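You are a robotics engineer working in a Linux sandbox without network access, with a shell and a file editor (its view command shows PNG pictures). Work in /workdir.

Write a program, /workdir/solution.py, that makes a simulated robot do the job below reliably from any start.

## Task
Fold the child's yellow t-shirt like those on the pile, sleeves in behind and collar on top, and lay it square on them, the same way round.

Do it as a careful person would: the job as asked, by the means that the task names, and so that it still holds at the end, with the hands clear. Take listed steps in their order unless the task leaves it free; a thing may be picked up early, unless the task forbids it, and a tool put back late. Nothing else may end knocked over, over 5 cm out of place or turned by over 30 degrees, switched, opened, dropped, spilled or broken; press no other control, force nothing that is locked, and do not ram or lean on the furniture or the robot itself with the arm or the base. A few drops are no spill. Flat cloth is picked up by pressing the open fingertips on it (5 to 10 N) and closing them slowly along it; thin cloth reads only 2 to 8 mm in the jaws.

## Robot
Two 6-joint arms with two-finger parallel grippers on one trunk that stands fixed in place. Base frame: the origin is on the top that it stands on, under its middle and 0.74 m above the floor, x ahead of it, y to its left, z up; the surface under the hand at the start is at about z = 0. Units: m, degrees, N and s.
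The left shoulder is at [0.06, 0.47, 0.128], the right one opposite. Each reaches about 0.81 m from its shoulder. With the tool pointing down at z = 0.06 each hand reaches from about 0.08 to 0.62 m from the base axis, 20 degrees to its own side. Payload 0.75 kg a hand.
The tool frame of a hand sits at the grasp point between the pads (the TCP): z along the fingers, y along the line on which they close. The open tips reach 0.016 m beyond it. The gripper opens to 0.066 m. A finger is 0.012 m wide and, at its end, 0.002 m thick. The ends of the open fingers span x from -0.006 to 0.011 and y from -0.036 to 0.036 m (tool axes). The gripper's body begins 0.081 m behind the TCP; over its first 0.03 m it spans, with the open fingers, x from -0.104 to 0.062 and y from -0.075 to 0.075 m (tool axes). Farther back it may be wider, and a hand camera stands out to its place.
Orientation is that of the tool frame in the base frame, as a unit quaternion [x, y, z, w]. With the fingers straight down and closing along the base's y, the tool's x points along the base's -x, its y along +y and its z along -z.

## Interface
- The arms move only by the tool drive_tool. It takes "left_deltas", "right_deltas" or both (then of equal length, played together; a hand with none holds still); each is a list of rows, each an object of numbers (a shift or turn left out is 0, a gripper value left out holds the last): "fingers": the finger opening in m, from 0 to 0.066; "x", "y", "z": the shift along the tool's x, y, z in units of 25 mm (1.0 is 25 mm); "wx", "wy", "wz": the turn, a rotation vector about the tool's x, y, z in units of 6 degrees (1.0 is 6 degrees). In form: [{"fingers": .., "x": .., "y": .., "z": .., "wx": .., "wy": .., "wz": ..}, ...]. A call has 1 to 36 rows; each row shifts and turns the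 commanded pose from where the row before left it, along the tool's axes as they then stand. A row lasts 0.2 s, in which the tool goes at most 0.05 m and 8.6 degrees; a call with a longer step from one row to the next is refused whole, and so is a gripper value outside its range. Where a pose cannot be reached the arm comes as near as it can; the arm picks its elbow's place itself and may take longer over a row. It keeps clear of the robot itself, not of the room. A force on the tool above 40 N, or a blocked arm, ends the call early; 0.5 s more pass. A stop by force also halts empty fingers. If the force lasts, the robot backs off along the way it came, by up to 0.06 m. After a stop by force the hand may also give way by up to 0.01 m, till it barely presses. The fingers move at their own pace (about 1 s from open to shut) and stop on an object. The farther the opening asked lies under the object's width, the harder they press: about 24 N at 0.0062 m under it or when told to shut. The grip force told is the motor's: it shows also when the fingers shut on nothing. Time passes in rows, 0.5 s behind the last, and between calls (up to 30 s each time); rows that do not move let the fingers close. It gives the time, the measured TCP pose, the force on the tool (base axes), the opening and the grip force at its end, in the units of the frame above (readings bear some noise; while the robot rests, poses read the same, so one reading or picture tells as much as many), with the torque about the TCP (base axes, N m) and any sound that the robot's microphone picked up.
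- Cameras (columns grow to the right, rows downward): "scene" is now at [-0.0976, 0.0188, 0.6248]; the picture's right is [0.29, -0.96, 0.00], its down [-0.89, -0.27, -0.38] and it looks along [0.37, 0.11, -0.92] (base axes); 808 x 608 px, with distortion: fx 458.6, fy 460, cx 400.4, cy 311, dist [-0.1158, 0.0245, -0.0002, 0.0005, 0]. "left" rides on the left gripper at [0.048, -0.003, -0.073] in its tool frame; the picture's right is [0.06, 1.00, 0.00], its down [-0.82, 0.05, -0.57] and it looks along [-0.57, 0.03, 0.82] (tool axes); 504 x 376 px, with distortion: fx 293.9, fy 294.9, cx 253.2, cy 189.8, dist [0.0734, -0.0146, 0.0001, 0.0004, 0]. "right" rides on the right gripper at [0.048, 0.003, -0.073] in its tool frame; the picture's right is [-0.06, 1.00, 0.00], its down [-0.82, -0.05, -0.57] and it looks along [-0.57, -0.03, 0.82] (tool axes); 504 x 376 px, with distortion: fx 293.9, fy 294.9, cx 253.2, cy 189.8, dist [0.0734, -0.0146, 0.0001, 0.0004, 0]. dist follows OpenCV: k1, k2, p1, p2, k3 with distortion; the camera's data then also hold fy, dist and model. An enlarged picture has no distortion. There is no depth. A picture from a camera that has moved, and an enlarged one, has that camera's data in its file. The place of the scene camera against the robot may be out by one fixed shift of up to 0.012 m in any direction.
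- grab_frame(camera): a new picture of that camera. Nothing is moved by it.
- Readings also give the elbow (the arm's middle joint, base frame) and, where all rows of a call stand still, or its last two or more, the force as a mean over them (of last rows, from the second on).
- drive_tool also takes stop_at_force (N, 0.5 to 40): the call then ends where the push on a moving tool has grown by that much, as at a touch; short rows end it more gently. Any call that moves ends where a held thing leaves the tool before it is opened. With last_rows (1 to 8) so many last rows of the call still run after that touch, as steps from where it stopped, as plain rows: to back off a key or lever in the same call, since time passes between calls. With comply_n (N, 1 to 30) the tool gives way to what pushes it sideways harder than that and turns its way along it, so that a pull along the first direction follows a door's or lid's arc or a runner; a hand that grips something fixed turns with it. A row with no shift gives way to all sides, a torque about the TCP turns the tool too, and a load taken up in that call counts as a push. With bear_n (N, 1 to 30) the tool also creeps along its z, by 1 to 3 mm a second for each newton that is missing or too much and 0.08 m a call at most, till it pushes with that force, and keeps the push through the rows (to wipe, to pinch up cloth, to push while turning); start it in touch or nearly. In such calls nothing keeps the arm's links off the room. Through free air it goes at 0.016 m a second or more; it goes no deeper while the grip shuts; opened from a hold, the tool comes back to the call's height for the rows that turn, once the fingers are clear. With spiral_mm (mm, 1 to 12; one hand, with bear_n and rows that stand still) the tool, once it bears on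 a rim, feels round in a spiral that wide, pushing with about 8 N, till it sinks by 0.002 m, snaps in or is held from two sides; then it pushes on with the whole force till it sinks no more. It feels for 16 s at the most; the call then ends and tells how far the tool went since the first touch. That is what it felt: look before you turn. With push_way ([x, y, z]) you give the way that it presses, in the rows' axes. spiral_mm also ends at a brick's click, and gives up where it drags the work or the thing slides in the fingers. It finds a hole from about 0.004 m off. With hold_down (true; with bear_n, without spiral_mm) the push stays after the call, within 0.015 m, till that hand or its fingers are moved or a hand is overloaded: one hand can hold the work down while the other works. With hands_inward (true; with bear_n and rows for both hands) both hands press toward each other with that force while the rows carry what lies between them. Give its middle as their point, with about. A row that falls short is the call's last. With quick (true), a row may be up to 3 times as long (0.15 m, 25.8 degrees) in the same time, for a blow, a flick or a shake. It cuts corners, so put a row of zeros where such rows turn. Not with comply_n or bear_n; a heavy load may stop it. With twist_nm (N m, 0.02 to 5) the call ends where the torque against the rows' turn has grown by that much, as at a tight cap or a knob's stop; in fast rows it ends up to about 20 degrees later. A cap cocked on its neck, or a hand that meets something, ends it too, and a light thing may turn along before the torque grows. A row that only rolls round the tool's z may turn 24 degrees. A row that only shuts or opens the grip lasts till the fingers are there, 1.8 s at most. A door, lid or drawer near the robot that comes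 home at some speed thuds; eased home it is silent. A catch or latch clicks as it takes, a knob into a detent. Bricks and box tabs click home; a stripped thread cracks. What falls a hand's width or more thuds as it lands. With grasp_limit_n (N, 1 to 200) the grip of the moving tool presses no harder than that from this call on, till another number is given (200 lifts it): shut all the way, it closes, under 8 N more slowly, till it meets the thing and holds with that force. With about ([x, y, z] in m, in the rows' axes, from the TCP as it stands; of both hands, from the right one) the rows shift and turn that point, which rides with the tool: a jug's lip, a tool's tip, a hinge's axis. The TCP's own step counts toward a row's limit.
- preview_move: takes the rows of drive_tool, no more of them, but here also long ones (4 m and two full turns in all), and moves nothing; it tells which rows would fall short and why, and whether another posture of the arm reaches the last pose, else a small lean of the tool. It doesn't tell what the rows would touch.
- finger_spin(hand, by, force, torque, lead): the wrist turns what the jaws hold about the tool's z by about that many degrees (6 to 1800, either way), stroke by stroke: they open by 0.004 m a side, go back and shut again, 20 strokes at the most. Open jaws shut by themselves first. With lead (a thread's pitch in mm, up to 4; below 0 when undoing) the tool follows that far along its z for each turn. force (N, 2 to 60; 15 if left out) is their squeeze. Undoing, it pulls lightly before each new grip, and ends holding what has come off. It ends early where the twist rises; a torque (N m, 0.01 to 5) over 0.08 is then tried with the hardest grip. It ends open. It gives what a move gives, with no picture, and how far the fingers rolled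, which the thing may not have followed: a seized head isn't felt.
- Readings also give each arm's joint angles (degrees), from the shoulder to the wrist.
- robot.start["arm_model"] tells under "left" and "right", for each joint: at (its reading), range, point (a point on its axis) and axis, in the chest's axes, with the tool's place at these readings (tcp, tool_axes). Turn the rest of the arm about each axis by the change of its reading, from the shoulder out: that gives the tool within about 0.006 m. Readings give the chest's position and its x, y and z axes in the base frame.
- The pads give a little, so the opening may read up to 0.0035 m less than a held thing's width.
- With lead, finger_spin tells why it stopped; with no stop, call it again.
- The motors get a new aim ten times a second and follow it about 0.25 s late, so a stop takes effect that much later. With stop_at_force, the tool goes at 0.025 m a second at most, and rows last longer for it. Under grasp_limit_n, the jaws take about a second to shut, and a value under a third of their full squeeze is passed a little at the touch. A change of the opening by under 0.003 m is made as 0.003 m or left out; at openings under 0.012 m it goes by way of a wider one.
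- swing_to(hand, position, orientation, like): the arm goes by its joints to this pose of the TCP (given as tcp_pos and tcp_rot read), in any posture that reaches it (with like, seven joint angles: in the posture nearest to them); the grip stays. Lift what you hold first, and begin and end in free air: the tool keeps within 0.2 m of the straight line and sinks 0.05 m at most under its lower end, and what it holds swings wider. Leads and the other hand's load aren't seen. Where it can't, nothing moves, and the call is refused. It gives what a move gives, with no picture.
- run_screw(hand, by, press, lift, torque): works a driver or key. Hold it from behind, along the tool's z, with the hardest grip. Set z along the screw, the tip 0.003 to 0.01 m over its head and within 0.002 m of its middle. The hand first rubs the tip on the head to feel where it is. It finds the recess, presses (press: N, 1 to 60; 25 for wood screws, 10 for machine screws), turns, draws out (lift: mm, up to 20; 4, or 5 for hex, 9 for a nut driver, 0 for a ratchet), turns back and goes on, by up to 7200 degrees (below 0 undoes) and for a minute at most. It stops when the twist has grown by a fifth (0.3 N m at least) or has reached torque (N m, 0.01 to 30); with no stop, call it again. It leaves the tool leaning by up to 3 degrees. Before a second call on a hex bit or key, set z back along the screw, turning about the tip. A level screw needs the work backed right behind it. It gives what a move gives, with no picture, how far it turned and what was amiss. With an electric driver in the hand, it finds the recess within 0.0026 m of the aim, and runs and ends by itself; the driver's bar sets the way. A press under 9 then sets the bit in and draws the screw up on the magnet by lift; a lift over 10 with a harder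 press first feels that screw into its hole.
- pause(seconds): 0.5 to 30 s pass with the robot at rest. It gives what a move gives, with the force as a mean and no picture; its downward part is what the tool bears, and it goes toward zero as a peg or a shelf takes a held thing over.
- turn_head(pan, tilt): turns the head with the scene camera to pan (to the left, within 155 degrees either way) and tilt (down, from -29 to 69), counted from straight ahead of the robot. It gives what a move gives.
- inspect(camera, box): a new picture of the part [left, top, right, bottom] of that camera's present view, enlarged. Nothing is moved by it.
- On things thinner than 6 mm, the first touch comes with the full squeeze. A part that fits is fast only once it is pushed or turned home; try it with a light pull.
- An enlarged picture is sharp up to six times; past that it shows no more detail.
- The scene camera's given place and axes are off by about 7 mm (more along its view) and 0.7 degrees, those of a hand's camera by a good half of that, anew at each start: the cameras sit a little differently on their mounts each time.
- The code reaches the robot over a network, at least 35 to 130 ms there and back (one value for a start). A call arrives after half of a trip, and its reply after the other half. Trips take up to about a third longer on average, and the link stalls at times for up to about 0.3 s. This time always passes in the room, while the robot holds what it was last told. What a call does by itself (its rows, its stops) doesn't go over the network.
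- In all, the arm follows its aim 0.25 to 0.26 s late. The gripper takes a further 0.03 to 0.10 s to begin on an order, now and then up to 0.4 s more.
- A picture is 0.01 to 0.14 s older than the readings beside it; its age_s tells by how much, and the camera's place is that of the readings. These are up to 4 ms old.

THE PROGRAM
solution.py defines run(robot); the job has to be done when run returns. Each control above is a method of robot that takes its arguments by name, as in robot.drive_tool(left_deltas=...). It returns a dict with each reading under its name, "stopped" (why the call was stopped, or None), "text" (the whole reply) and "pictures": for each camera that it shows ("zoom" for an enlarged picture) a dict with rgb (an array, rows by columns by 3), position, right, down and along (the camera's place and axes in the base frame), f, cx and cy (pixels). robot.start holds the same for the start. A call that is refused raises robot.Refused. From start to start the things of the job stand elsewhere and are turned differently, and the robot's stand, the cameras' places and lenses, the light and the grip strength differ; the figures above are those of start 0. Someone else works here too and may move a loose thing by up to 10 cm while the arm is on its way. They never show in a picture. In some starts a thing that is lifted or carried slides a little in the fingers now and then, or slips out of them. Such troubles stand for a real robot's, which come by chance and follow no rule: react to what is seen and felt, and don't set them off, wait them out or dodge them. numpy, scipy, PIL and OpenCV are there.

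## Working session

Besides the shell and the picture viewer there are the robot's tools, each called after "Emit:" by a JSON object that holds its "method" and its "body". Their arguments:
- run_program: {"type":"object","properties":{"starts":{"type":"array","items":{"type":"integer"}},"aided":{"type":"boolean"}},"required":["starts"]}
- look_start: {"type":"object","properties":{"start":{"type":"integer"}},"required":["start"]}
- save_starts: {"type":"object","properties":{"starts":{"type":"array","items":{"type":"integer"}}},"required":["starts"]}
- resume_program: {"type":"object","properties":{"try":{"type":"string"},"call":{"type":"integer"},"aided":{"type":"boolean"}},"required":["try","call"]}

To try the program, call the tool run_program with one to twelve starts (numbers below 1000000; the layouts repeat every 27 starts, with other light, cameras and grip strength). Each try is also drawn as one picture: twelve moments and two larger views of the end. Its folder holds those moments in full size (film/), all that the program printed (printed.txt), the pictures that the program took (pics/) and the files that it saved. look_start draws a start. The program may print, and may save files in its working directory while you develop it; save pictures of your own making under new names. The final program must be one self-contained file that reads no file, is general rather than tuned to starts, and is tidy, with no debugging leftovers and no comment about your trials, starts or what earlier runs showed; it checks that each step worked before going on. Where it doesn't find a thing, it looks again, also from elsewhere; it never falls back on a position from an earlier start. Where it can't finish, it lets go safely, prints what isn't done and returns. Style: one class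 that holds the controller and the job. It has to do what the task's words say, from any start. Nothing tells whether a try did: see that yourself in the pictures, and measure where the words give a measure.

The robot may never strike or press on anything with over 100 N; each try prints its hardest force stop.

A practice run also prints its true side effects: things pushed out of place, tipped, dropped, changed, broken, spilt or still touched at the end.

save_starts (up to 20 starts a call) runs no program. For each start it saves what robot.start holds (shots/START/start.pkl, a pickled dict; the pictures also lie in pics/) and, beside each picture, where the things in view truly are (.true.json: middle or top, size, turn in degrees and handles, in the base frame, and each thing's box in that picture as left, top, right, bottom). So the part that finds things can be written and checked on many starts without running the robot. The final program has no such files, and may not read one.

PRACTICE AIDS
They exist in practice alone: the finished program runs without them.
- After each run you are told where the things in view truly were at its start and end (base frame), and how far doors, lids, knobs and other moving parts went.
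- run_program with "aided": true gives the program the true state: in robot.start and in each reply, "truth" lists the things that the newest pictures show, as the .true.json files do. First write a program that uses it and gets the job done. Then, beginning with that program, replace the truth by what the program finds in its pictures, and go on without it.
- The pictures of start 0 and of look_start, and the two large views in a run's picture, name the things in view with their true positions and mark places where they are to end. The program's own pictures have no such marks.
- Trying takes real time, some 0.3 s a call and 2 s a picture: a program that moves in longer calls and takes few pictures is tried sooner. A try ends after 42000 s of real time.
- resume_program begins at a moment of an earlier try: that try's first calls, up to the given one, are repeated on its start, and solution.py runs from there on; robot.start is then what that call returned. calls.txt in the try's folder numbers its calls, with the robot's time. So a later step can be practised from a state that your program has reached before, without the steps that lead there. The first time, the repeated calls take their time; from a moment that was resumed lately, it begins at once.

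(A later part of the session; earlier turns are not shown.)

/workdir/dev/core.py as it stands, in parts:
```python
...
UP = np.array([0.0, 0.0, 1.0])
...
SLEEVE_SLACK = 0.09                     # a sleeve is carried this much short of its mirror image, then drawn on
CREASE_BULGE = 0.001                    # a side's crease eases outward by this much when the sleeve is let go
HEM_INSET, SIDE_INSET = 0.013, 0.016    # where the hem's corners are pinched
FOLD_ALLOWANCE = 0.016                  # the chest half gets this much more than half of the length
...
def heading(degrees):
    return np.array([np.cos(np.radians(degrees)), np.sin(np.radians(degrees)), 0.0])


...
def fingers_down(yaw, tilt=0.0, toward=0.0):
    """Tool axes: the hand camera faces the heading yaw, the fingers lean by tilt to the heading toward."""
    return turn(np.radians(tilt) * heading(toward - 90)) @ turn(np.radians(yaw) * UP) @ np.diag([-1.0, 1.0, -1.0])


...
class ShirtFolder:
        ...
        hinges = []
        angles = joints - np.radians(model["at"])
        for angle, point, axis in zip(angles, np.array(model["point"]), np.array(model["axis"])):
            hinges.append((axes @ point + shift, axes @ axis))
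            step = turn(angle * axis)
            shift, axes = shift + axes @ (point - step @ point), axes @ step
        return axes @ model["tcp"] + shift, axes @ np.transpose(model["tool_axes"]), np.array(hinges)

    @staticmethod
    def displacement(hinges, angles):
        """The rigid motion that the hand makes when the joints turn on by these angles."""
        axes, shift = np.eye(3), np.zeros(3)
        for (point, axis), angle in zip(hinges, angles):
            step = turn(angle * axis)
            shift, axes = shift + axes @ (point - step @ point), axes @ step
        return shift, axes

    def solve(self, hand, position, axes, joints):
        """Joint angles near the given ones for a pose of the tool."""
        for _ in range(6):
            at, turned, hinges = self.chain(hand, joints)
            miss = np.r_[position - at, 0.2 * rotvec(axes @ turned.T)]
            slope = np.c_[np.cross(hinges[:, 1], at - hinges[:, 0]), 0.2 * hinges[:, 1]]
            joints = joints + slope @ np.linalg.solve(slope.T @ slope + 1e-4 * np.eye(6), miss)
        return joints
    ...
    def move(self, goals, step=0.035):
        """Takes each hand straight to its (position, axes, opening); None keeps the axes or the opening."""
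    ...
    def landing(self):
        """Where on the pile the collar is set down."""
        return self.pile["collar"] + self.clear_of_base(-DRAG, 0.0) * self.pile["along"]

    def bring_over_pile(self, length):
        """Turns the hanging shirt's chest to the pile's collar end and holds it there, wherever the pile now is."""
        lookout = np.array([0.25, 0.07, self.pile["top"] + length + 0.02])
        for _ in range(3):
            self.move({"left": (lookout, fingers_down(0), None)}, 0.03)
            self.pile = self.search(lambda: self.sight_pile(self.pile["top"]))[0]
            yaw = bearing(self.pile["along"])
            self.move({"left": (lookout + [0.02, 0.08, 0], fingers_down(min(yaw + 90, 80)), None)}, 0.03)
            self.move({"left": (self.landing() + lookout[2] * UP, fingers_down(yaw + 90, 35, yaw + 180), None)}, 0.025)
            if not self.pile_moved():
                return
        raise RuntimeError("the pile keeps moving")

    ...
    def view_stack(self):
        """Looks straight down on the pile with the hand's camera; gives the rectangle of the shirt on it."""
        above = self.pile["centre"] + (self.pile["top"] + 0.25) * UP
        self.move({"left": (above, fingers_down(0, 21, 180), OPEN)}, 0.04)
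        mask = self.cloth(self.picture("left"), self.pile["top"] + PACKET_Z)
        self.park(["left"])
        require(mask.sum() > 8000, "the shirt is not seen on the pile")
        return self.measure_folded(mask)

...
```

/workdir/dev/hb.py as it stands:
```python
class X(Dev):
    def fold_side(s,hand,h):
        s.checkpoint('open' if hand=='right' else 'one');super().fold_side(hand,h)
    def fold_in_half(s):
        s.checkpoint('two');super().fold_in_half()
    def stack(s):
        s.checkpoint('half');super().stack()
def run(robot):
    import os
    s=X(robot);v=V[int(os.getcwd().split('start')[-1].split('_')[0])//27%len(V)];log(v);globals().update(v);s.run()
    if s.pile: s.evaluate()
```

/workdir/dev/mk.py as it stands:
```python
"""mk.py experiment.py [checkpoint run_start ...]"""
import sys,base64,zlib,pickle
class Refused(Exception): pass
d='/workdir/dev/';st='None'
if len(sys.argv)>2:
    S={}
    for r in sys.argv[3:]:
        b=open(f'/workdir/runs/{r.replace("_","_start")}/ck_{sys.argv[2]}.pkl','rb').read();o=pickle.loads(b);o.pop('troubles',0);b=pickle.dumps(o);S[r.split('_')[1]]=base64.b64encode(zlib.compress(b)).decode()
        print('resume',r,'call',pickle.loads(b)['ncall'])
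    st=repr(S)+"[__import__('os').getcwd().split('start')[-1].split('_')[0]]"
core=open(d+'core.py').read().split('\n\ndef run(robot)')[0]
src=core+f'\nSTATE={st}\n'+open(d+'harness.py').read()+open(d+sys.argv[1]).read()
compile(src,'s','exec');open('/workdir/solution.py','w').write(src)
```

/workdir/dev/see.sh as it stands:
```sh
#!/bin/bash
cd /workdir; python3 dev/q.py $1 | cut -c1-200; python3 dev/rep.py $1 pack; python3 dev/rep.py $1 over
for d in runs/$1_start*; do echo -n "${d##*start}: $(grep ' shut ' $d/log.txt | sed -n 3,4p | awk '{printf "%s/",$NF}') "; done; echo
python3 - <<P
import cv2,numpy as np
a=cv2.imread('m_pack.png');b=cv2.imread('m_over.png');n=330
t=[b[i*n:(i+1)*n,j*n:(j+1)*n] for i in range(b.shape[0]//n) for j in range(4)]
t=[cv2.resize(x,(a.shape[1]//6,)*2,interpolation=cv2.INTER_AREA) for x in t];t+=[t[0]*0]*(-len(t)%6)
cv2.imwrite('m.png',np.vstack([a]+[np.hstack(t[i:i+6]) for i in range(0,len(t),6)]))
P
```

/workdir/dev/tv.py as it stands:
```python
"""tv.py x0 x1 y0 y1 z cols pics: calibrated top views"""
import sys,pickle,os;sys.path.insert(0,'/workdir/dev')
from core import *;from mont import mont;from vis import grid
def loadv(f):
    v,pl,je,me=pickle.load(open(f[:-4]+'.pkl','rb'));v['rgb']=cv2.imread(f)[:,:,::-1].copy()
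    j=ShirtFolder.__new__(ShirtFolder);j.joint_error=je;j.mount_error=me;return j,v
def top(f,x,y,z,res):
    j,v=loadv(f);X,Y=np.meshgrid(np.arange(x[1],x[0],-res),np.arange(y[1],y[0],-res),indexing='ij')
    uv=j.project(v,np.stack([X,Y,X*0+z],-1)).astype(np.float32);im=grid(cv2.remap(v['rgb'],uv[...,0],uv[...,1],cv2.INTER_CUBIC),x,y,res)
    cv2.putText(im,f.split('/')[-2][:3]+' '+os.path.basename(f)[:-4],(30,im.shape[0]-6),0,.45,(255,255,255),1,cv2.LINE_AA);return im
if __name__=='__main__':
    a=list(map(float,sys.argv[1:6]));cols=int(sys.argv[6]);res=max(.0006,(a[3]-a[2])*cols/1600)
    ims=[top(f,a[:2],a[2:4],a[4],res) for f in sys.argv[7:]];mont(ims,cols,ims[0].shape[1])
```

```bash
cd /workdir/dev; cp core.py core_044.py; python3 - <<'E'
s=open('core.py').read()
def rep(a,b):
    global s
    assert s.count(a)==1,a
    s=s.replace(a,b)
rep('''    @staticmethod
    def laying_path(collar, yaw, roll, length):
        """The hand's poses from holding the packet hanging over this place to having it laid out from there."""
        return [(collar + (length - 0.055) * np.sin(angle) ** 1.3 * heading(yaw)
                 + (0.02 + (length - 0.04) * np.cos(angle)) * UP,
                 fingers_down(yaw + roll, 35 + 30 * angle / np.pi, yaw + 180))
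                for angle in np.linspace(0, np.pi / 2, 13)]
''','''    @staticmethod
    def laying_path(collar, yaw, roll, length):
        """The hand's poses from holding the packet hanging over this place to having it laid out from there."""
        # Leaning the fingers keeps the elbow off the wall; the wrist allows more of it toward the left.
        lean = np.interp(yaw, (0, 35), (37, 44))
        return [(collar + (length - 0.055) * np.sin(angle) ** 1.3 * heading(yaw)
                 + (0.02 + (length - 0.04) * np.cos(angle)) * UP, fingers_down(yaw + roll, tilt, yaw + 180))
                for angle, tilt in np.linspace((0, lean), (np.pi / 2, 50), 13)]
''')
rep('''            self.move({"left": (self.landing() + lookout[2] * UP, fingers_down(yaw + 90, 35, yaw + 180), None)}, 0.025)
''','''            axes = self.laying_path(self.landing(), yaw, 90, length)[0][1]
            self.move({"left": (self.landing() + lookout[2] * UP, axes, None)}, 0.025)
''')
rep("CREASE_BULGE = 0.001 ","CREASE_BULGE = 0.002 ")
rep("HEM_INSET, SIDE_INSET = 0.013, 0.016","HEM_INSET, SIDE_INSET = 0.010, 0.016")
rep('(self.pile["top"] + 0.25) * UP','(self.pile["top"] + 0.28) * UP')
open('core.py','w').write(s)
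E
cat q.py; cat tab.py | head -40; cat ../runs/044_start437/log.txt | cut -c1-220 | tail -60
```

```text
"""q.py runs..: neatness figures from the overhead picture"""
import sys,glob,re,ast
from tv import *
def pick(d,pat,i):
    f=sorted(glob.glob(f'{d}/p*_{pat}.png'),key=lambda f:int(os.path.basename(f)[1:].split('_')[0]));return f[i] if f and -len(f)<=i<len(f) else None
def truth(d,tag): return [ast.literal_eval(l.split(' ',2)[2]) for l in open(d+'/log.txt') if l.startswith('TRUTH '+tag)]
for run in sys.argv[1:]:
  for d in sorted(glob.glob(f'/workdir/runs/{run}_start*'),key=lambda d:int(d.split('start')[-1])):
    f=pick(d,'evaluate_l',0);L=open(d+'/log.txt').read()
    if not f: print(run,d.split('start')[-1],'FAIL',re.findall('PRINT (.*)',L));continue
    E=truth(d,'end');T=[t for t in E if 'pink' in t['name']][0];Y=[t for t in E if 'yellow' in t['name']][0]
    j,v=loadv(f);A=heading(T['yaw']-90);B=np.cross(UP,A);c=np.array(T['centre'])*LEVEL
    g=(np.arange(300)-150)*.001;P=c+g[:,None,None]*A+g[None,:,None]*B+.057*UP;uv=j.project(v,P).astype(np.float32)
    m=cv2.remap(j.yellow(v['rgb']).astype(np.uint8)*255,uv[...,0],uv[...,1],cv2.INTER_LINEAR)>127;m=binary_fill_holes(patches(m)[0])
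    p=np.argwhere(m)-150;(_,sz,an)=cv2.minAreaRect(p.astype(np.float32));an=(an+45)%90-45
    u0,u1=p[:,0].min(),p[:,0].max();w=[int(np.ptp(p[p[:,0]==u,1])) for u in(u0+35,(u0+u1)//2,u1-18)]
    nk=((np.array(Y['neck'])-c)@B)*1e3-(p[:,1].min()+p[:,1].max())/2
    ops=re.findall(r' take_pack .* op ([\d.]+)',L);pk=re.findall(r'FOLDED length=(\S+) width=(\S+).* ang=(\S+)',L)[1]
    print(run,d.split('start')[-1],f"rect {max(sz):.0f}x{min(sz):.0f} ang {an:.0f} fill {m.sum()/sz[0]/sz[1]:.2f} w {w} edges u {u0+89},{u1-89} v {p[:,1].min()+81},{p[:,1].max()-81} neck {nk:.0f} top {Y['top_z']*1e3:.0f} op {'>'.join(ops[:2])} |",re.sub(r"['{} ]|SCOOP_","",L.split('\n')[0])[:60],'BACKOUT'*L.count('BACKOUT'),'>>'*L.count('>>'))
import sys,glob,re,ast
from tv import *
def pick(d,pat,i):
    f=sorted(glob.glob(f'{d}/p*_{pat}.png'),key=lambda f:int(os.path.basename(f)[1:].split('_')[0]));return f[i] if f and -len(f)<=i<len(f) else None
def truth(d,tag): return [ast.literal_eval(l.split(' ',2)[2]) for l in open(d+'/log.txt') if l.startswith('TRUTH '+tag)]
rows=[]
for run in sys.argv[1:]:
  for d in sorted(glob.glob(f'/workdir/runs/{run}_start*'),key=lambda d:int(d.split('start')[-1])):
    f=pick(d,'evaluate_l',0);L=open(d+'/log.txt').read()
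    if not f or 'BACKOUT' in L or "'RELAY': 1" in L: continue
    E=truth(d,'end');T=[t for t in E if 'pink' in t['name']][0];Y=[t for t in E if 'yellow' in t['name']][0]
    j,v=loadv(f);A=heading(T['yaw']-90);B=np.cross(UP,A);c=np.array(T['centre'])*LEVEL
    g=(np.arange(300)-150)*.001;P=c+g[:,None,None]*A+g[None,:,None]*B+.057*UP;uv=j.project(v,P).astype(np.float32)
    m=cv2.remap(j.yellow(v['rgb']).astype(np.uint8)*255,uv[...,0],uv[...,1],cv2.INTER_LINEAR)>127;m=binary_fill_holes(patches(m)[0])
    p=np.argwhere(m)-150;(_,sz,an)=cv2.minAreaRect(p.astype(np.float32))
    F=re.findall(r'FOLDED length=(\S+) width=(\S+).* ang=(\S+) L \[(.*?)\] R \[(.*?)\]',L)
    sw=np.array(F[0][3].split(),float)-np.array(F[0][4].split(),float);pw=float(F[1][1])*1e3
    sh=re.findall(r' shut .* op ([\d.]+)',L);ops=re.findall(r' take_pack .* op ([\d.]+)',L)
    h=(np.array(Y['corners'])-c)@np.array([A,B,UP]).T*1e3
    nk=(np.array(Y['neck'])-c)@B*1e3-(p[:,1].min()+p[:,1].max())/2
    rows.append((min(sz)-pw,f"{run} {d.split('start')[-1]:>3} strip {sw[0]:.0f} {sw[3]:.0f} {sw[6]:.0f} pack {float(F[1][0])*1e3:.0f}x{pw:.0f} fin {min(sz):.0f} fill {m.sum()/sz[0]/sz[1]:.2f} hemw {abs(h[0,1]-h[1,1]):.0f} hemu {h[:2,0].mean():.0f} nk {nk:.0f} top {Y['top_z']*1e3:.0f} op {ops[-1]} yaw {T['yaw']-90:.0f}"))
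for k,r in sorted(rows): print(f'{k:+3.0f}',r)
#106 take_hem l t138 r934 [440  94  13] e [-4 -4  1] F [-8.2, 6.2, 0.2] op 4.6 
#106 take_hem r t138 r934 [447 -44  16] e [0 1 4] F [-9.0, -7.6, 1.0] op 4.0 
   pic p43_lay_hem_z
#108 lay_hem l t143 r1084 [184  98  41] e [2 0 1] F [1.8, -1.5, 3.4] op 4.6 
#108 lay_hem r t143 r1084 [182 -45  39] e [ 2  0 -1] F [2.0, 1.7, 3.6] op 4.0 
#109 release l t145 r1131 [183  99  39] e [ 2  0 -1] F [0.6, -1.5, 2.9] op 11.7 
#109 release r t145 r1131 [181 -46  37] e [ 1 -2 -3] F [0.3, 0.1, 3.0] op 14.1 
#110 tip_hem_o l t146 r1171 [129  98  36] e [2 0 0] F [2.0, -7.4, -0.6] op 42.1 
#110 tip_hem_o r t146 r1171 [128 -47  33] e [ 3 -2 -3] F [2.5, 7.6, -1.8] op 41.9 
#111 tip_hem_o l t148 r1200 [129  98 107] e [2 0 1] F [1.1, 0.3, -4.3] op 42.1 
#111 tip_hem_o r t148 r1200 [128 -48 103] e [ 3 -3 -3] F [1.1, 0.6, -4.5] op 41.9 
   pic p44_fold_in_half_s
   pic p45_fold_in_half_z
FOLDED length=0.1776 width=0.1654 jut=0.0010 collar=[118  25   0] end=[295  30   0] ang=1.5 L [82 83 83 83 84 82 79] R [-82 -83 -83 -83 -83 -82 -82]
TRUTH f {'name': 'yellow t-shirt', 'centre': [0.22, 0.028, 0.011], 'corners': [[0.119, 0.088, 0.008], [0.127, -0.048, 0.015], [0.292, -0.054, 0.011], [0.285, 0.11, 0.015]], 'top_z': 0.033, 'lies_open': 0.29, 'neck': [0.1
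== CHECKPOINT half call 114
   pic p46_stack_s
   pic p47_stack_z
FOLDED length=0.1776 width=0.1654 jut=0.0010 collar=[118  25   0] end=[295  30   0] ang=1.5 L [82 83 83 83 84 82 79] R [-82 -83 -83 -83 -83 -82 -82]
TRUTH f {'name': 'yellow t-shirt', 'centre': [0.22, 0.028, 0.011], 'corners': [[0.119, 0.088, 0.008], [0.127, -0.048, 0.015], [0.292, -0.054, 0.011], [0.285, 0.11, 0.015]], 'top_z': 0.033, 'lies_open': 0.29, 'neck': [0.1
#117 touch_dow l t156 r1213 [270  26 105] e [-1 -1  2] F [-7.4, 11.6, -2.7] op 63.0 
#118 touch_dow l t157 r1214 [270  24  55] e [-1 -2  2] F [0.9, -1.4, 2.9] op 63.0 
#119 settle l t158 r1215 [269  26  52] e [-2  0 -1] F [3.0, -3.4, 1.6] op 63.0 
   pic p48_touch_down_s
#121 touch_dow l t159 r1224 [268  27  10] e [-2  0  1] F [0.8, -2.3, 6.0] op 62.7 
#122 take_pack l t161 r1255 [266  27   1] e [1 0 5] F [5.0, -5.2, 11.1] op 6.2 
#123 shut l t162 r1279 [266  27   1] e [1 0 5] F [5.0, -5.1, 11.9] op 6.2 
#124 take_pack l t164 r1354 [174  24 217] e [-1  1 -3] F [3.5, -12.1, 4.1] op 6.1 
#125 bring_ove l t168 r1443 [250  70 229] e [ 0  0 -3] F [3.9, -9.3, 1.9] op 5.3 
   pic p49_bring_over_pile_s
PILE length=0.1699 width=0.1526 jut=0.0037 collar=[183 318   0] end=[319 419   0] top=0.0340 ang=36.6 [251 368   0]
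   pic p50_bring_over_pile_z
PILE length=0.1720 width=0.1541 jut=0.0035 collar=[181 317   0] end=[320 418   0] top=0.0340 ang=36.0 [251 367   0]
#128 bring_ove l t172 r1570 [269 148 231] e [-1 -2 -1] F [5.9, -8.4, 3.1] op 5.1 
CLEAR -0.0280 -0.0280
#129 bring_ove l t175 r1635 [154 299 232] e [-4 -1  0] F [5.1, -2.9, 2.2] op 5.1 
   pic p51_pile_moved_s
CLEAR -0.0280 -0.0280
#131 lay_packe l t178 r1729 [261 366  55] e [ 1 -3  1] F [2.4, 0.1, 3.7] op 5.1 
CLEAR 0.0000 0.0000
   pic p52_draw_into_place_z
#133 draw_into l t180 r1779 [278 379  55] e [-2 -4  1] F [-7.8, -1.7, 1.2] op 5.1 
   pic p53_draw_into_place_z
#135 draw_into l t182 r1830 [300 393  56] e [-1 -4  2] F [-6.1, -1.1, 1.8] op 5.1 
   pic p54_draw_into_place_z
#137 draw_into l t183 r1861 [303 394  55] e [-2 -5  1] F [-7.0, -1.9, 1.3] op 5.1 
   pic p55_draw_into_place_z
#139 release l t184 r1890 [304 395  55] e [-1 -4  1] F [-7.8, -1.1, 1.0] op 30.2 
#140 lay_packe l t185 r1903 [332 415  71] e [-2 -4  2] F [0.3, 0.6, -4.7] op 30.2 
#141 lay_packe l t187 r1904 [332 420 167] e [-2  1 -2] F [6.3, -0.8, 3.0] op 30.2 
   pic p56_pile_moved_s
   pic p57_evaluate_l
OVER length=0.1886 width=0.1719 jut=0.0068 collar=[176 308   0] end=[332 414   0] ang=34.3 L [86 89 85 85 84 86 84] R [-80 -87 -92 -87 -82 -83 -83]
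TRUTH f {'name': 'yellow t-shirt', 'centre': [0.261, 0.366, 0.054], 'corners': [[0.138, 0.371, 0.038], [0.236, 0.253, 0.031], [0.359, 0.346, 0.056], [0.265, 0.469, 0.066]], 'top_z': 0.079, 'lies_open': 0.31, 'neck': [0.1
PRINT The shirt lies folded on the pile.
   pic p58_evaluate_z
   pic p59_evaluate_s
TRUTH end {'name': 'yellow t-shirt', 'centre': [0.261, 0.366, 0.054], 'corners': [[0.138, 0.371, 0.038], [0.236, 0.253, 0.031], [0.359, 0.346, 0.056], [0.265, 0.469, 0.066]], 'top_z': 0.079, 'lies_open': 0.31, 'neck': [0
TRUTH end {'name': 'folded pink t-shirt', 'centre': [0.247, 0.363, 0.03], 'size': [0.163, 0.178, 0.02], 'yaw': 126.0, 'tilt': 0, 'foot_top_z': [0.02, 0.04]}
TRUTH end {'name': 'folded teal t-shirt', 'centre': [0.246, 0.374, 0.01], 'size': [0.163, 0.178, 0.02], 'yaw': 123.0, 'tilt': 0, 'foot_top_z': [-0.002, 0.022]}
```

```bash
cd /workdir/dev; cp hb.py h13.py; echo "V=[dict(CREASE_BULGE=.002),dict(CREASE_BULGE=.003)]" >> h13.py; python3 mk.py h13.py && echo ok
```

```text
ok
```

Emit:
{"method": "run_program", "body": {"starts": [487,488,490,491,494,497,514,518,521,522,523,526], "aided": true}}

```text
start 487: the program ran to its end; ended at 200 s after 152 calls; force stops 0; side effects: none; picture: runs/048_start487/film.png
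truly, at the start (base frame, m): yellow t-shirt middle [0.241, 0.02, 0.002], its own corners (two of the hem, then the upper outer ends) [[0.424, 0.155, 0.002], [0.423, -0.114, 0.005], [0.154, -0.189, 0.003], [0.154, 0.229, 0.003]], the middle of its top edge [0.081, 0.02, 0.002], 100% lying open; folded pink t-shirt middle [0.255, 0.354, 0.03], turned 64.0 degrees; folded teal t-shirt middle [0.262, 0.362, 0.01], turned 62.0 degrees
truly, at the end (base frame, m): yellow t-shirt middle [0.267, 0.348, 0.057], its own corners (two of the hem, then the upper outer ends) [[0.184, 0.347, 0.043], [0.224, 0.437, 0.049], [0.24, 0.297, 0.057], [0.272, 0.403, 0.059]], the middle of its top edge [0.183, 0.382, 0.042], 26% lying open; folded pink t-shirt middle [0.255, 0.354, 0.03], turned 64.0 degrees; folded teal t-shirt middle [0.262, 0.362, 0.01], turned 62.0 degrees
The shirt lies folded on the pile.

start 488: the program ran to its end; ended at 192 s after 142 calls; force stops 0; side effects: none; picture: runs/048_start488/film.png
truly, at the start (base frame, m): yellow t-shirt middle [0.241, 0.02, 0.002], its own corners (two of the hem, then the upper outer ends) [[0.424, 0.155, 0.002], [0.423, -0.114, 0.005], [0.154, -0.189, 0.003], [0.154, 0.229, 0.003]], the middle of its top edge [0.081, 0.02, 0.002], 100% lying open; folded pink t-shirt middle [0.312, 0.305, 0.03], turned 93.0 degrees; folded teal t-shirt middle [0.313, 0.313, 0.01], turned 91.0 degrees
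truly, at the end (base frame, m): yellow t-shirt middle [0.324, 0.304, 0.055], its own corners (two of the hem, then the upper outer ends) [[0.242, 0.285, 0.042], [0.241, 0.379, 0.042], [0.308, 0.263, 0.06], [0.312, 0.344, 0.052]], the middle of its top edge [0.23, 0.305, 0.042], 28% lying open; folded pink t-shirt middle [0.312, 0.305, 0.03], turned 93.0 degrees; folded teal t-shirt middle [0.313, 0.313, 0.01], turned 91.0 degrees
The shirt lies folded on the pile.

start 490: the program ran to its end; ended at 195 s after 139 calls; force stops 0; side effects: none; picture: runs/048_start490/film.png
truly, at the start (base frame, m): yellow t-shirt middle [0.241, 0.02, 0.002], its own corners (two of the hem, then the upper outer ends) [[0.423, 0.155, 0.002], [0.424, -0.114, 0.005], [0.154, -0.189, 0.003], [0.153, 0.229, 0.003]], the middle of its top edge [0.081, 0.02, 0.002], 100% lying open; folded pink t-shirt middle [0.275, 0.416, 0.03], turned 65.0 degrees; folded teal t-shirt middle [0.282, 0.425, 0.01], turned 62.0 degrees
truly, at the end (base frame, m): yellow t-shirt middle [0.282, 0.409, 0.057], its own corners (two of the hem, then the upper outer ends) [[0.177, 0.41, 0.042], [0.229, 0.477, 0.043], [0.256, 0.393, 0.054], [0.289, 0.448, 0.058]], the middle of its top edge [0.199, 0.45, 0.067], 27% lying open; folded pink t-shirt middle [0.275, 0.416, 0.03], turned 65.0 degrees; folded teal t-shirt middle [0.282, 0.425, 0.01], turned 62.0 degrees
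The shirt lies folded on the pile.

start 491: the program ran to its end; ended at 212 s after 147 calls; force stops 0; side effects: none; picture: runs/048_start491/film.png
truly, at the start (base frame, m): yellow t-shirt middle [0.241, 0.02, 0.002], its own corners (two of the hem, then the upper outer ends) [[0.424, 0.155, 0.002], [0.423, -0.114, 0.005], [0.154, -0.189, 0.003], [0.154, 0.229, 0.003]], the middle of its top edge [0.081, 0.02, 0.002], 100% lying open; folded pink t-shirt middle [0.247, 0.363, 0.03], turned 126.0 degrees; folded teal t-shirt middle [0.246, 0.374, 0.01], turned 123.0 degrees
truly, at the end (base frame, m): yellow t-shirt middle [0.257, 0.367, 0.055], its own corners (two of the hem, then the upper outer ends) [[0.204, 0.281, 0.042], [0.159, 0.391, 0.05], [0.253, 0.329, 0.062], [0.223, 0.404, 0.051]], the middle of its top edge [0.185, 0.313, 0.042], 29% lying open; folded pink t-shirt middle [0.247, 0.363, 0.03], turned 126.0 degrees; folded teal t-shirt middle [0.246, 0.374, 0.01], turned 123.0 degrees
The shirt lies folded on the pile.

start 494: the program ran to its end; ended at 190 s after 142 calls; force stops 0; side effects: none; picture: runs/048_start494/film.png
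truly, at the start (base frame, m): yellow t-shirt middle [0.241, 0.02, 0.002], its own corners (two of the hem, then the upper outer ends) [[0.424, 0.155, 0.002], [0.423, -0.114, 0.005], [0.154, -0.189, 0.003], [0.154, 0.229, 0.003]], the middle of its top edge [0.081, 0.02, 0.002], 100% lying open; folded pink t-shirt middle [0.237, 0.358, 0.03], turned 66.0 degrees; folded teal t-shirt middle [0.244, 0.368, 0.01], turned 64.0 degrees
truly, at the end (base frame, m): yellow t-shirt middle [0.256, 0.353, 0.058], its own corners (two of the hem, then the upper outer ends) [[0.164, 0.373, 0.048], [0.201, 0.424, 0.048], [0.235, 0.31, 0.055], [0.263, 0.4, 0.064]], the middle of its top edge [0.173, 0.38, 0.062], 25% lying open; folded pink t-shirt middle [0.237, 0.358, 0.03], turned 66.0 degrees; folded teal t-shirt middle [0.244, 0.368, 0.01], turned 64.0 degrees
The shirt lies folded on the pile.

start 497: the program ran to its end; ended at 204 s after 150 calls; force stops 0; side effects: none; picture: runs/048_start497/film.png
truly, at the start (base frame, m): yellow t-shirt middle [0.241, 0.02, 0.002], its own corners (two of the hem, then the upper outer ends) [[0.423, 0.155, 0.002], [0.424, -0.114, 0.005], [0.154, -0.189, 0.003], [0.153, 0.229, 0.003]], the middle of its top edge [0.081, 0.02, 0.002], 100% lying open; folded pink t-shirt middle [0.259, 0.346, 0.03], turned 111.0 degrees; folded teal t-shirt middle [0.259, 0.35, 0.01], turned 108.0 degrees
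truly, at the end (base frame, m): yellow t-shirt middle [0.272, 0.349, 0.057], its own corners (two of the hem, then the upper outer ends) [[0.197, 0.3, 0.042], [0.163, 0.361, 0.045], [0.287, 0.301, 0.054], [0.25, 0.386, 0.06]], the middle of its top edge [0.187, 0.322, 0.05], 26% lying open; folded pink t-shirt middle [0.259, 0.346, 0.03], turned 111.0 degrees; folded teal t-shirt middle [0.259, 0.35, 0.01], turned 108.0 degrees
The shirt lies folded on the pile.

start 514: the program ran to its end; ended at 191 s after 141 calls; force stops 0; side effects: none; picture: runs/048_start514/film.png
truly, at the start (base frame, m): yellow t-shirt middle [0.241, 0.02, 0.002], its own corners (two of the hem, then the upper outer ends) [[0.424, 0.155, 0.002], [0.423, -0.114, 0.005], [0.154, -0.189, 0.003], [0.154, 0.229, 0.003]], the middle of its top edge [0.081, 0.02, 0.002], 100% lying open; folded pink t-shirt middle [0.255, 0.354, 0.03], turned 64.0 degrees; folded teal t-shirt middle [0.262, 0.362, 0.01], turned 62.0 degrees
truly, at the end (base frame, m): yellow t-shirt middle [0.268, 0.348, 0.055], its own corners (two of the hem, then the upper outer ends) [[0.195, 0.351, 0.05], [0.241, 0.431, 0.05], [0.239, 0.299, 0.055], [0.268, 0.401, 0.054]], the middle of its top edge [0.18, 0.388, 0.042], 28% lying open; folded pink t-shirt middle [0.255, 0.354, 0.03], turned 64.0 degrees; folded teal t-shirt middle [0.262, 0.362, 0.01], turned 62.0 degrees
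The shirt lies folded on the pile.

start 518: the program ran to its end; ended at 196 s after 145 calls; force stops 0; side effects: none; picture: runs/048_start518/film.png
truly, at the start (base frame, m): yellow t-shirt middle [0.241, 0.02, 0.002], its own corners (two of the hem, then the upper outer ends) [[0.424, 0.155, 0.002], [0.423, -0.114, 0.005], [0.154, -0.189, 0.003], [0.154, 0.229, 0.003]], the middle of its top edge [0.081, 0.02, 0.002], 100% lying open; folded pink t-shirt middle [0.247, 0.363, 0.03], turned 126.0 degrees; folded teal t-shirt middle [0.246, 0.374, 0.01], turned 123.0 degrees
truly, at the end (base frame, m): yellow t-shirt middle [0.257, 0.365, 0.057], its own corners (two of the hem, then the upper outer ends) [[0.213, 0.264, 0.043], [0.157, 0.355, 0.049], [0.273, 0.33, 0.061], [0.224, 0.396, 0.065]], the middle of its top edge [0.189, 0.316, 0.044], 26% lying open; folded pink t-shirt middle [0.247, 0.363, 0.03], turned 126.0 degrees; folded teal t-shirt middle [0.246, 0.374, 0.01], turned 123.0 degrees
The shirt lies folded on the pile.

start 521: the program ran to its end; ended at 191 s after 145 calls; force stops 0; side effects: none; picture: runs/048_start521/film.png
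truly, at the start (base frame, m): yellow t-shirt middle [0.241, 0.02, 0.002], its own corners (two of the hem, then the upper outer ends) [[0.424, 0.155, 0.002], [0.423, -0.114, 0.005], [0.154, -0.189, 0.003], [0.154, 0.229, 0.003]], the middle of its top edge [0.081, 0.02, 0.002], 100% lying open; folded pink t-shirt middle [0.237, 0.358, 0.03], turned 66.0 degrees; folded teal t-shirt middle [0.244, 0.368, 0.01], turned 64.0 degrees
truly, at the end (base frame, m): yellow t-shirt middle [0.257, 0.35, 0.056], its own corners (two of the hem, then the upper outer ends) [[0.185, 0.375, 0.042], [0.213, 0.446, 0.055], [0.232, 0.3, 0.049], [0.259, 0.398, 0.058]], the middle of its top edge [0.171, 0.38, 0.042], 26% lying open; folded pink t-shirt middle [0.237, 0.358, 0.03], turned 66.0 degrees; folded teal t-shirt middle [0.244, 0.368, 0.01], turned 64.0 degrees
The shirt lies folded on the pile.

start 522: the program ran to its end; ended at 192 s after 146 calls; force stops 0; side effects: none; picture: runs/048_start522/film.png
truly, at the start (base frame, m): yellow t-shirt middle [0.241, 0.02, 0.002], its own corners (two of the hem, then the upper outer ends) [[0.423, 0.155, 0.002], [0.424, -0.114, 0.005], [0.154, -0.189, 0.003], [0.153, 0.229, 0.003]], the middle of its top edge [0.081, 0.02, 0.002], 100% lying open; folded pink t-shirt middle [0.264, 0.353, 0.03], turned 60.0 degrees; folded teal t-shirt middle [0.272, 0.359, 0.01], turned 58.0 degrees
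truly, at the end (base frame, m): yellow t-shirt middle [0.27, 0.344, 0.057], its own corners (two of the hem, then the upper outer ends) [[0.167, 0.354, 0.042], [0.216, 0.434, 0.045], [0.248, 0.313, 0.061], [0.271, 0.39, 0.062]], the middle of its top edge [0.199, 0.392, 0.052], 25% lying open; folded pink t-shirt middle [0.264, 0.353, 0.03], turned 60.0 degrees; folded teal t-shirt middle [0.272, 0.359, 0.01], turned 58.0 degrees
The shirt lies folded on the pile.

start 523: the program ran to its end; ended at 193 s after 142 calls; force stops 0; side effects: none; picture: runs/048_start523/film.png
truly, at the start (base frame, m): yellow t-shirt middle [0.241, 0.02, 0.002], its own corners (two of the hem, then the upper outer ends) [[0.424, 0.155, 0.002], [0.423, -0.114, 0.005], [0.154, -0.189, 0.003], [0.154, 0.229, 0.003]], the middle of its top edge [0.081, 0.02, 0.002], 100% lying open; folded pink t-shirt middle [0.279, 0.386, 0.03], turned 71.0 degrees; folded teal t-shirt middle [0.285, 0.399, 0.01], turned 68.0 degrees
truly, at the end (base frame, m): yellow t-shirt middle [0.291, 0.386, 0.055], its own corners (two of the hem, then the upper outer ends) [[0.196, 0.389, 0.042], [0.229, 0.48, 0.049], [0.275, 0.343, 0.064], [0.289, 0.431, 0.052]], the middle of its top edge [0.208, 0.41, 0.045], 27% lying open; folded pink t-shirt middle [0.279, 0.386, 0.03], turned 71.0 degrees; folded teal t-shirt middle [0.285, 0.399, 0.01], turned 68.0 degrees
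The shirt lies folded on the pile.

start 526: the program ran to its end; ended at 202 s after 147 calls; force stops 0; side effects: none; picture: runs/048_start526/film.png
truly, at the start (base frame, m): yellow t-shirt middle [0.241, 0.02, 0.002], its own corners (two of the hem, then the upper outer ends) [[0.423, 0.155, 0.002], [0.424, -0.114, 0.005], [0.154, -0.189, 0.003], [0.153, 0.229, 0.003]], the middle of its top edge [0.081, 0.02, 0.002], 100% lying open; folded pink t-shirt middle [0.277, 0.418, 0.03], turned 100.0 degrees; folded teal t-shirt middle [0.277, 0.421, 0.01], turned 97.0 degrees
truly, at the end (base frame, m): yellow t-shirt middle [0.291, 0.421, 0.056], its own corners (two of the hem, then the upper outer ends) [[0.215, 0.347, 0.044], [0.207, 0.462, 0.052], [0.291, 0.377, 0.064], [0.269, 0.462, 0.067]], the middle of its top edge [0.201, 0.411, 0.042], 27% lying open; folded pink t-shirt middle [0.277, 0.418, 0.03], turned 100.0 degrees; folded teal t-shirt middle [0.277, 0.421, 0.01], turned 97.0 degrees
The shirt lies folded on the pile.
```

```bash
cd /workdir; dev/see.sh 048
```

```text
048 487 rect 185x146 ang 3 fill 0.90 w [137, 144, 140] edges u -5,4 v 5,-8 neck -5 top 87 op 5.5>5.1 | CREASE_BULGE:0.002  
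048 488 rect 185x152 ang -5 fill 0.90 w [143, 149, 137] edges u -4,3 v -2,-5 neck 8 top 77 op 7.1>5.3 | CREASE_BULGE:0.002  
048 490 rect 182x151 ang -3 fill 0.87 w [138, 149, 128] edges u 2,8 v -2,-13 neck 6 top 80 op 6.7>5.0 | CREASE_BULGE:0.002  >>
048 491 rect 182x166 ang -5 fill 0.85 w [138, 164, 129] edges u -6,2 v -1,5 neck -6 top 75 op 4.6>3.8 | CREASE_BULGE:0.002  
048 494 rect 179x153 ang 7 fill 0.85 w [134, 143, 121] edges u 3,9 v 11,0 neck -11 top 79 op 6.7>6.2 | CREASE_BULGE:0.002  
048 497 rect 177x149 ang 3 fill 0.89 w [140, 145, 133] edges u 4,7 v 4,-11 neck 7 top 77 op 8.3>6.0 | CREASE_BULGE:0.002  
048 514 rect 188x159 ang 3 fill 0.86 w [137, 155, 138] edges u -8,5 v 3,0 neck -4 top 77 op 4.6>3.5 | CREASE_BULGE:0.003  
048 518 rect 181x151 ang -3 fill 0.86 w [139, 150, 121] edges u -4,0 v 1,-8 neck -0 top 78 op 7.3>6.6 | CREASE_BULGE:0.003  
048 521 rect 186x150 ang 0 fill 0.86 w [146, 143, 116] edges u 6,14 v 3,-9 neck -4 top 82 op 8.5>6.5 | CREASE_BULGE:0.003  
048 522 rect 184x147 ang 4 fill 0.85 w [126, 143, 134] edges u -7,2 v 7,-6 neck 1 top 79 op 6.0>5.0 | CREASE_BULGE:0.003  
048 523 rect 185x152 ang -1 fill 0.88 w [145, 149, 140] edges u -6,0 v 10,1 neck -6 top 79 op 5.7>5.4 | CREASE_BULGE:0.003  
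048 526 rect 177x152 ang -7 fill 0.90 w [138, 150, 142] edges u -2,1 v 2,-3 neck 7 top 88 op 6.5>6.1 | CREASE_BULGE:0.003  
487: 3.7/2.6/ 488: 7.8/3.4/ 490: 6.8/3.2/ 491: 4.7/3.0/ 494: 3.4/3.1/ 497: 4.2/3.4/ 514: 3.4/3.0/ 518: 3.5/3.8/ 521: 5.4/3.2/ 522: 3.8/2.9/ 523: 4.2/3.6/ 526: 4.0/4.4/ 
```

View /workdir/m.png

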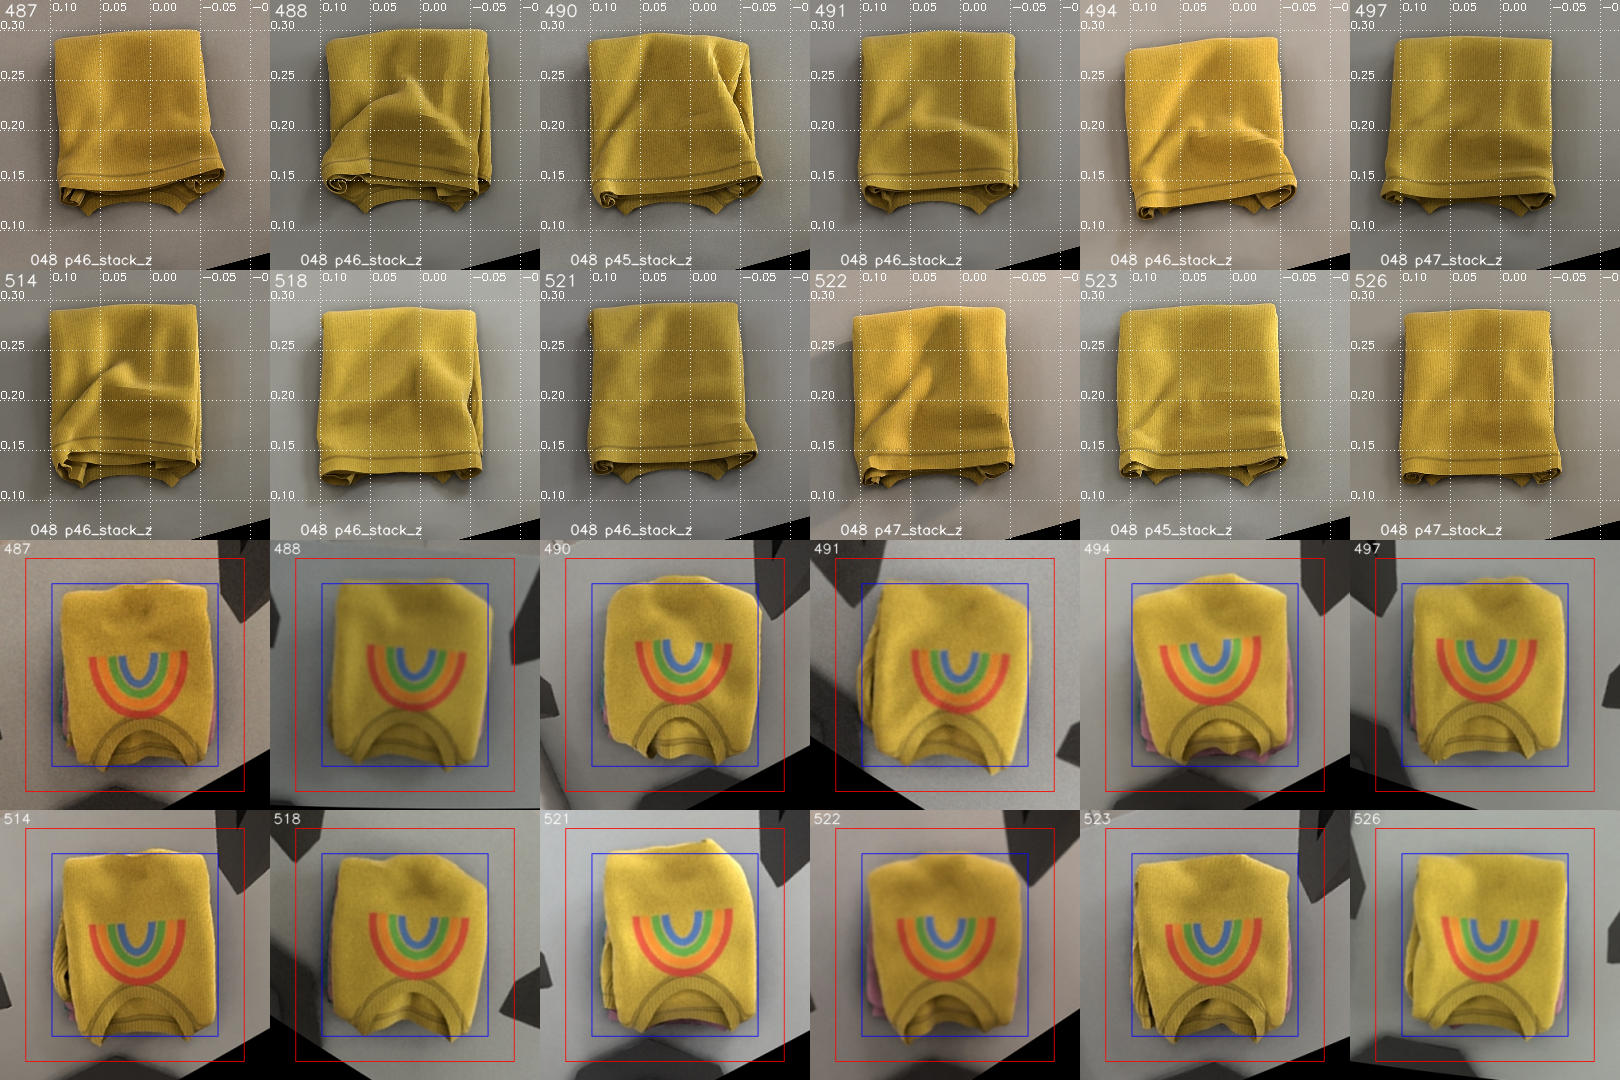

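```bash
cd /workdir/dev; python3 tab.py 044; echo; python3 tab.py 048; grep '>>' ../runs/048_start490/log.txt -A1 | cut -c1-250
```

```text
-10 044 462 strip 161 159 154 pack 180x166 fin 156 fill 0.87 hemw 137 hemu -77 nk 0 top 78 op 4.9 yaw 25
 -8 044 463 strip 163 165 174 pack 177x164 fin 156 fill 0.87 hemw 19 hemu -7 nk 9 top 80 op 6.5 yaw -25
 -8 044 433 strip 158 161 163 pack 180x162 fin 154 fill 0.81 hemw 27 hemu -10 nk 26 top 92 op 5.3 yaw -26
 -6 044 467 strip 149 154 164 pack 182x158 fin 152 fill 0.83 hemw 19 hemu 4 nk 18 top 80 op 5.0 yaw -24
 -4 044 432 strip 147 158 166 pack 177x158 fin 153 fill 0.89 hemw 128 hemu -81 nk 13 top 84 op 5.1 yaw 23
 -2 044 461 strip 160 161 158 pack 178x160 fin 157 fill 0.88 hemw 132 hemu -82 nk 6 top 80 op 6.2 yaw 3
 -1 044 444 strip 158 155 156 pack 178x156 fin 154 fill 0.89 hemw 133 hemu -75 nk -4 top 77 op 4.8 yaw 0
 -0 044 436 strip 163 162 166 pack 179x164 fin 164 fill 0.86 hemw 11 hemu -2 nk -7 top 82 op 5.7 yaw -25
 +1 044 464 strip 152 155 157 pack 179x157 fin 157 fill 0.90 hemw 130 hemu -82 nk 9 top 80 op 5.4 yaw 36
 +2 044 472 strip 162 161 165 pack 181x164 fin 166 fill 0.85 hemw 133 hemu -82 nk 5 top 78 op 6.5 yaw 10
+10 044 440 strip 156 162 166 pack 178x162 fin 172 fill 0.80 hemw 0 hemu 3 nk -13 top 78 op 6.0 yaw -24
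+13 044 437 strip 167 162 159 pack 178x165 fin 178 fill 0.85 hemw 153 hemu -79 nk -3 top 79 op 6.1 yaw 36

-12 048 497 strip 149 155 165 pack 178x161 fin 149 fill 0.89 hemw 122 hemu -80 nk 7 top 77 op 6.0 yaw 21
-11 048 490 strip 163 163 165 pack 183x162 fin 151 fill 0.87 hemw 2 hemu -1 nk 6 top 80 op 5.0 yaw -25
-10 048 488 strip 157 162 162 pack 184x162 fin 152 fill 0.90 hemw 12 hemu -8 nk 8 top 77 op 5.3 yaw 3
 -9 048 523 strip 151 151 156 pack 181x161 fin 152 fill 0.88 hemw 7 hemu -3 nk -6 top 79 op 5.4 yaw -19
 -8 048 518 strip 160 156 159 pack 177x159 fin 151 fill 0.86 hemw 132 hemu -76 nk -0 top 78 op 6.6 yaw 36
 -8 048 487 strip 141 152 163 pack 185x154 fin 146 fill 0.90 hemw 6 hemu 3 nk -5 top 87 op 5.1 yaw -26
 -6 048 522 strip 151 153 157 pack 179x154 fin 147 fill 0.85 hemw 1 hemu -1 nk 1 top 79 op 5.0 yaw -30
 -4 048 521 strip 149 149 155 pack 177x154 fin 150 fill 0.86 hemw 16 hemu 9 nk -4 top 82 op 6.5 yaw -24
 -3 048 494 strip 152 153 160 pack 176x157 fin 153 fill 0.85 hemw 7 hemu 12 nk -11 top 79 op 6.2 yaw -24
 +2 048 526 strip 151 150 152 pack 175x150 fin 152 fill 0.90 hemw 135 hemu -72 nk 7 top 88 op 6.1 yaw 10
+11 048 491 strip 158 152 150 pack 182x155 fin 166 fill 0.85 hemw 131 hemu -81 nk -6 top 75 op 3.8 yaw 36
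+11 048 514 strip 148 148 150 pack 182x148 fin 159 fill 0.86 hemw 14 hemu 9 nk -4 top 77 op 3.5 yaw -26
   >> left hand out of reach, approached as far as the arm can: row 7 (row 7: joint 5 at its end (1 is at the shoulder); short by 0.004 m and 1.0 degrees)
   pic p54_evaluate_l
```

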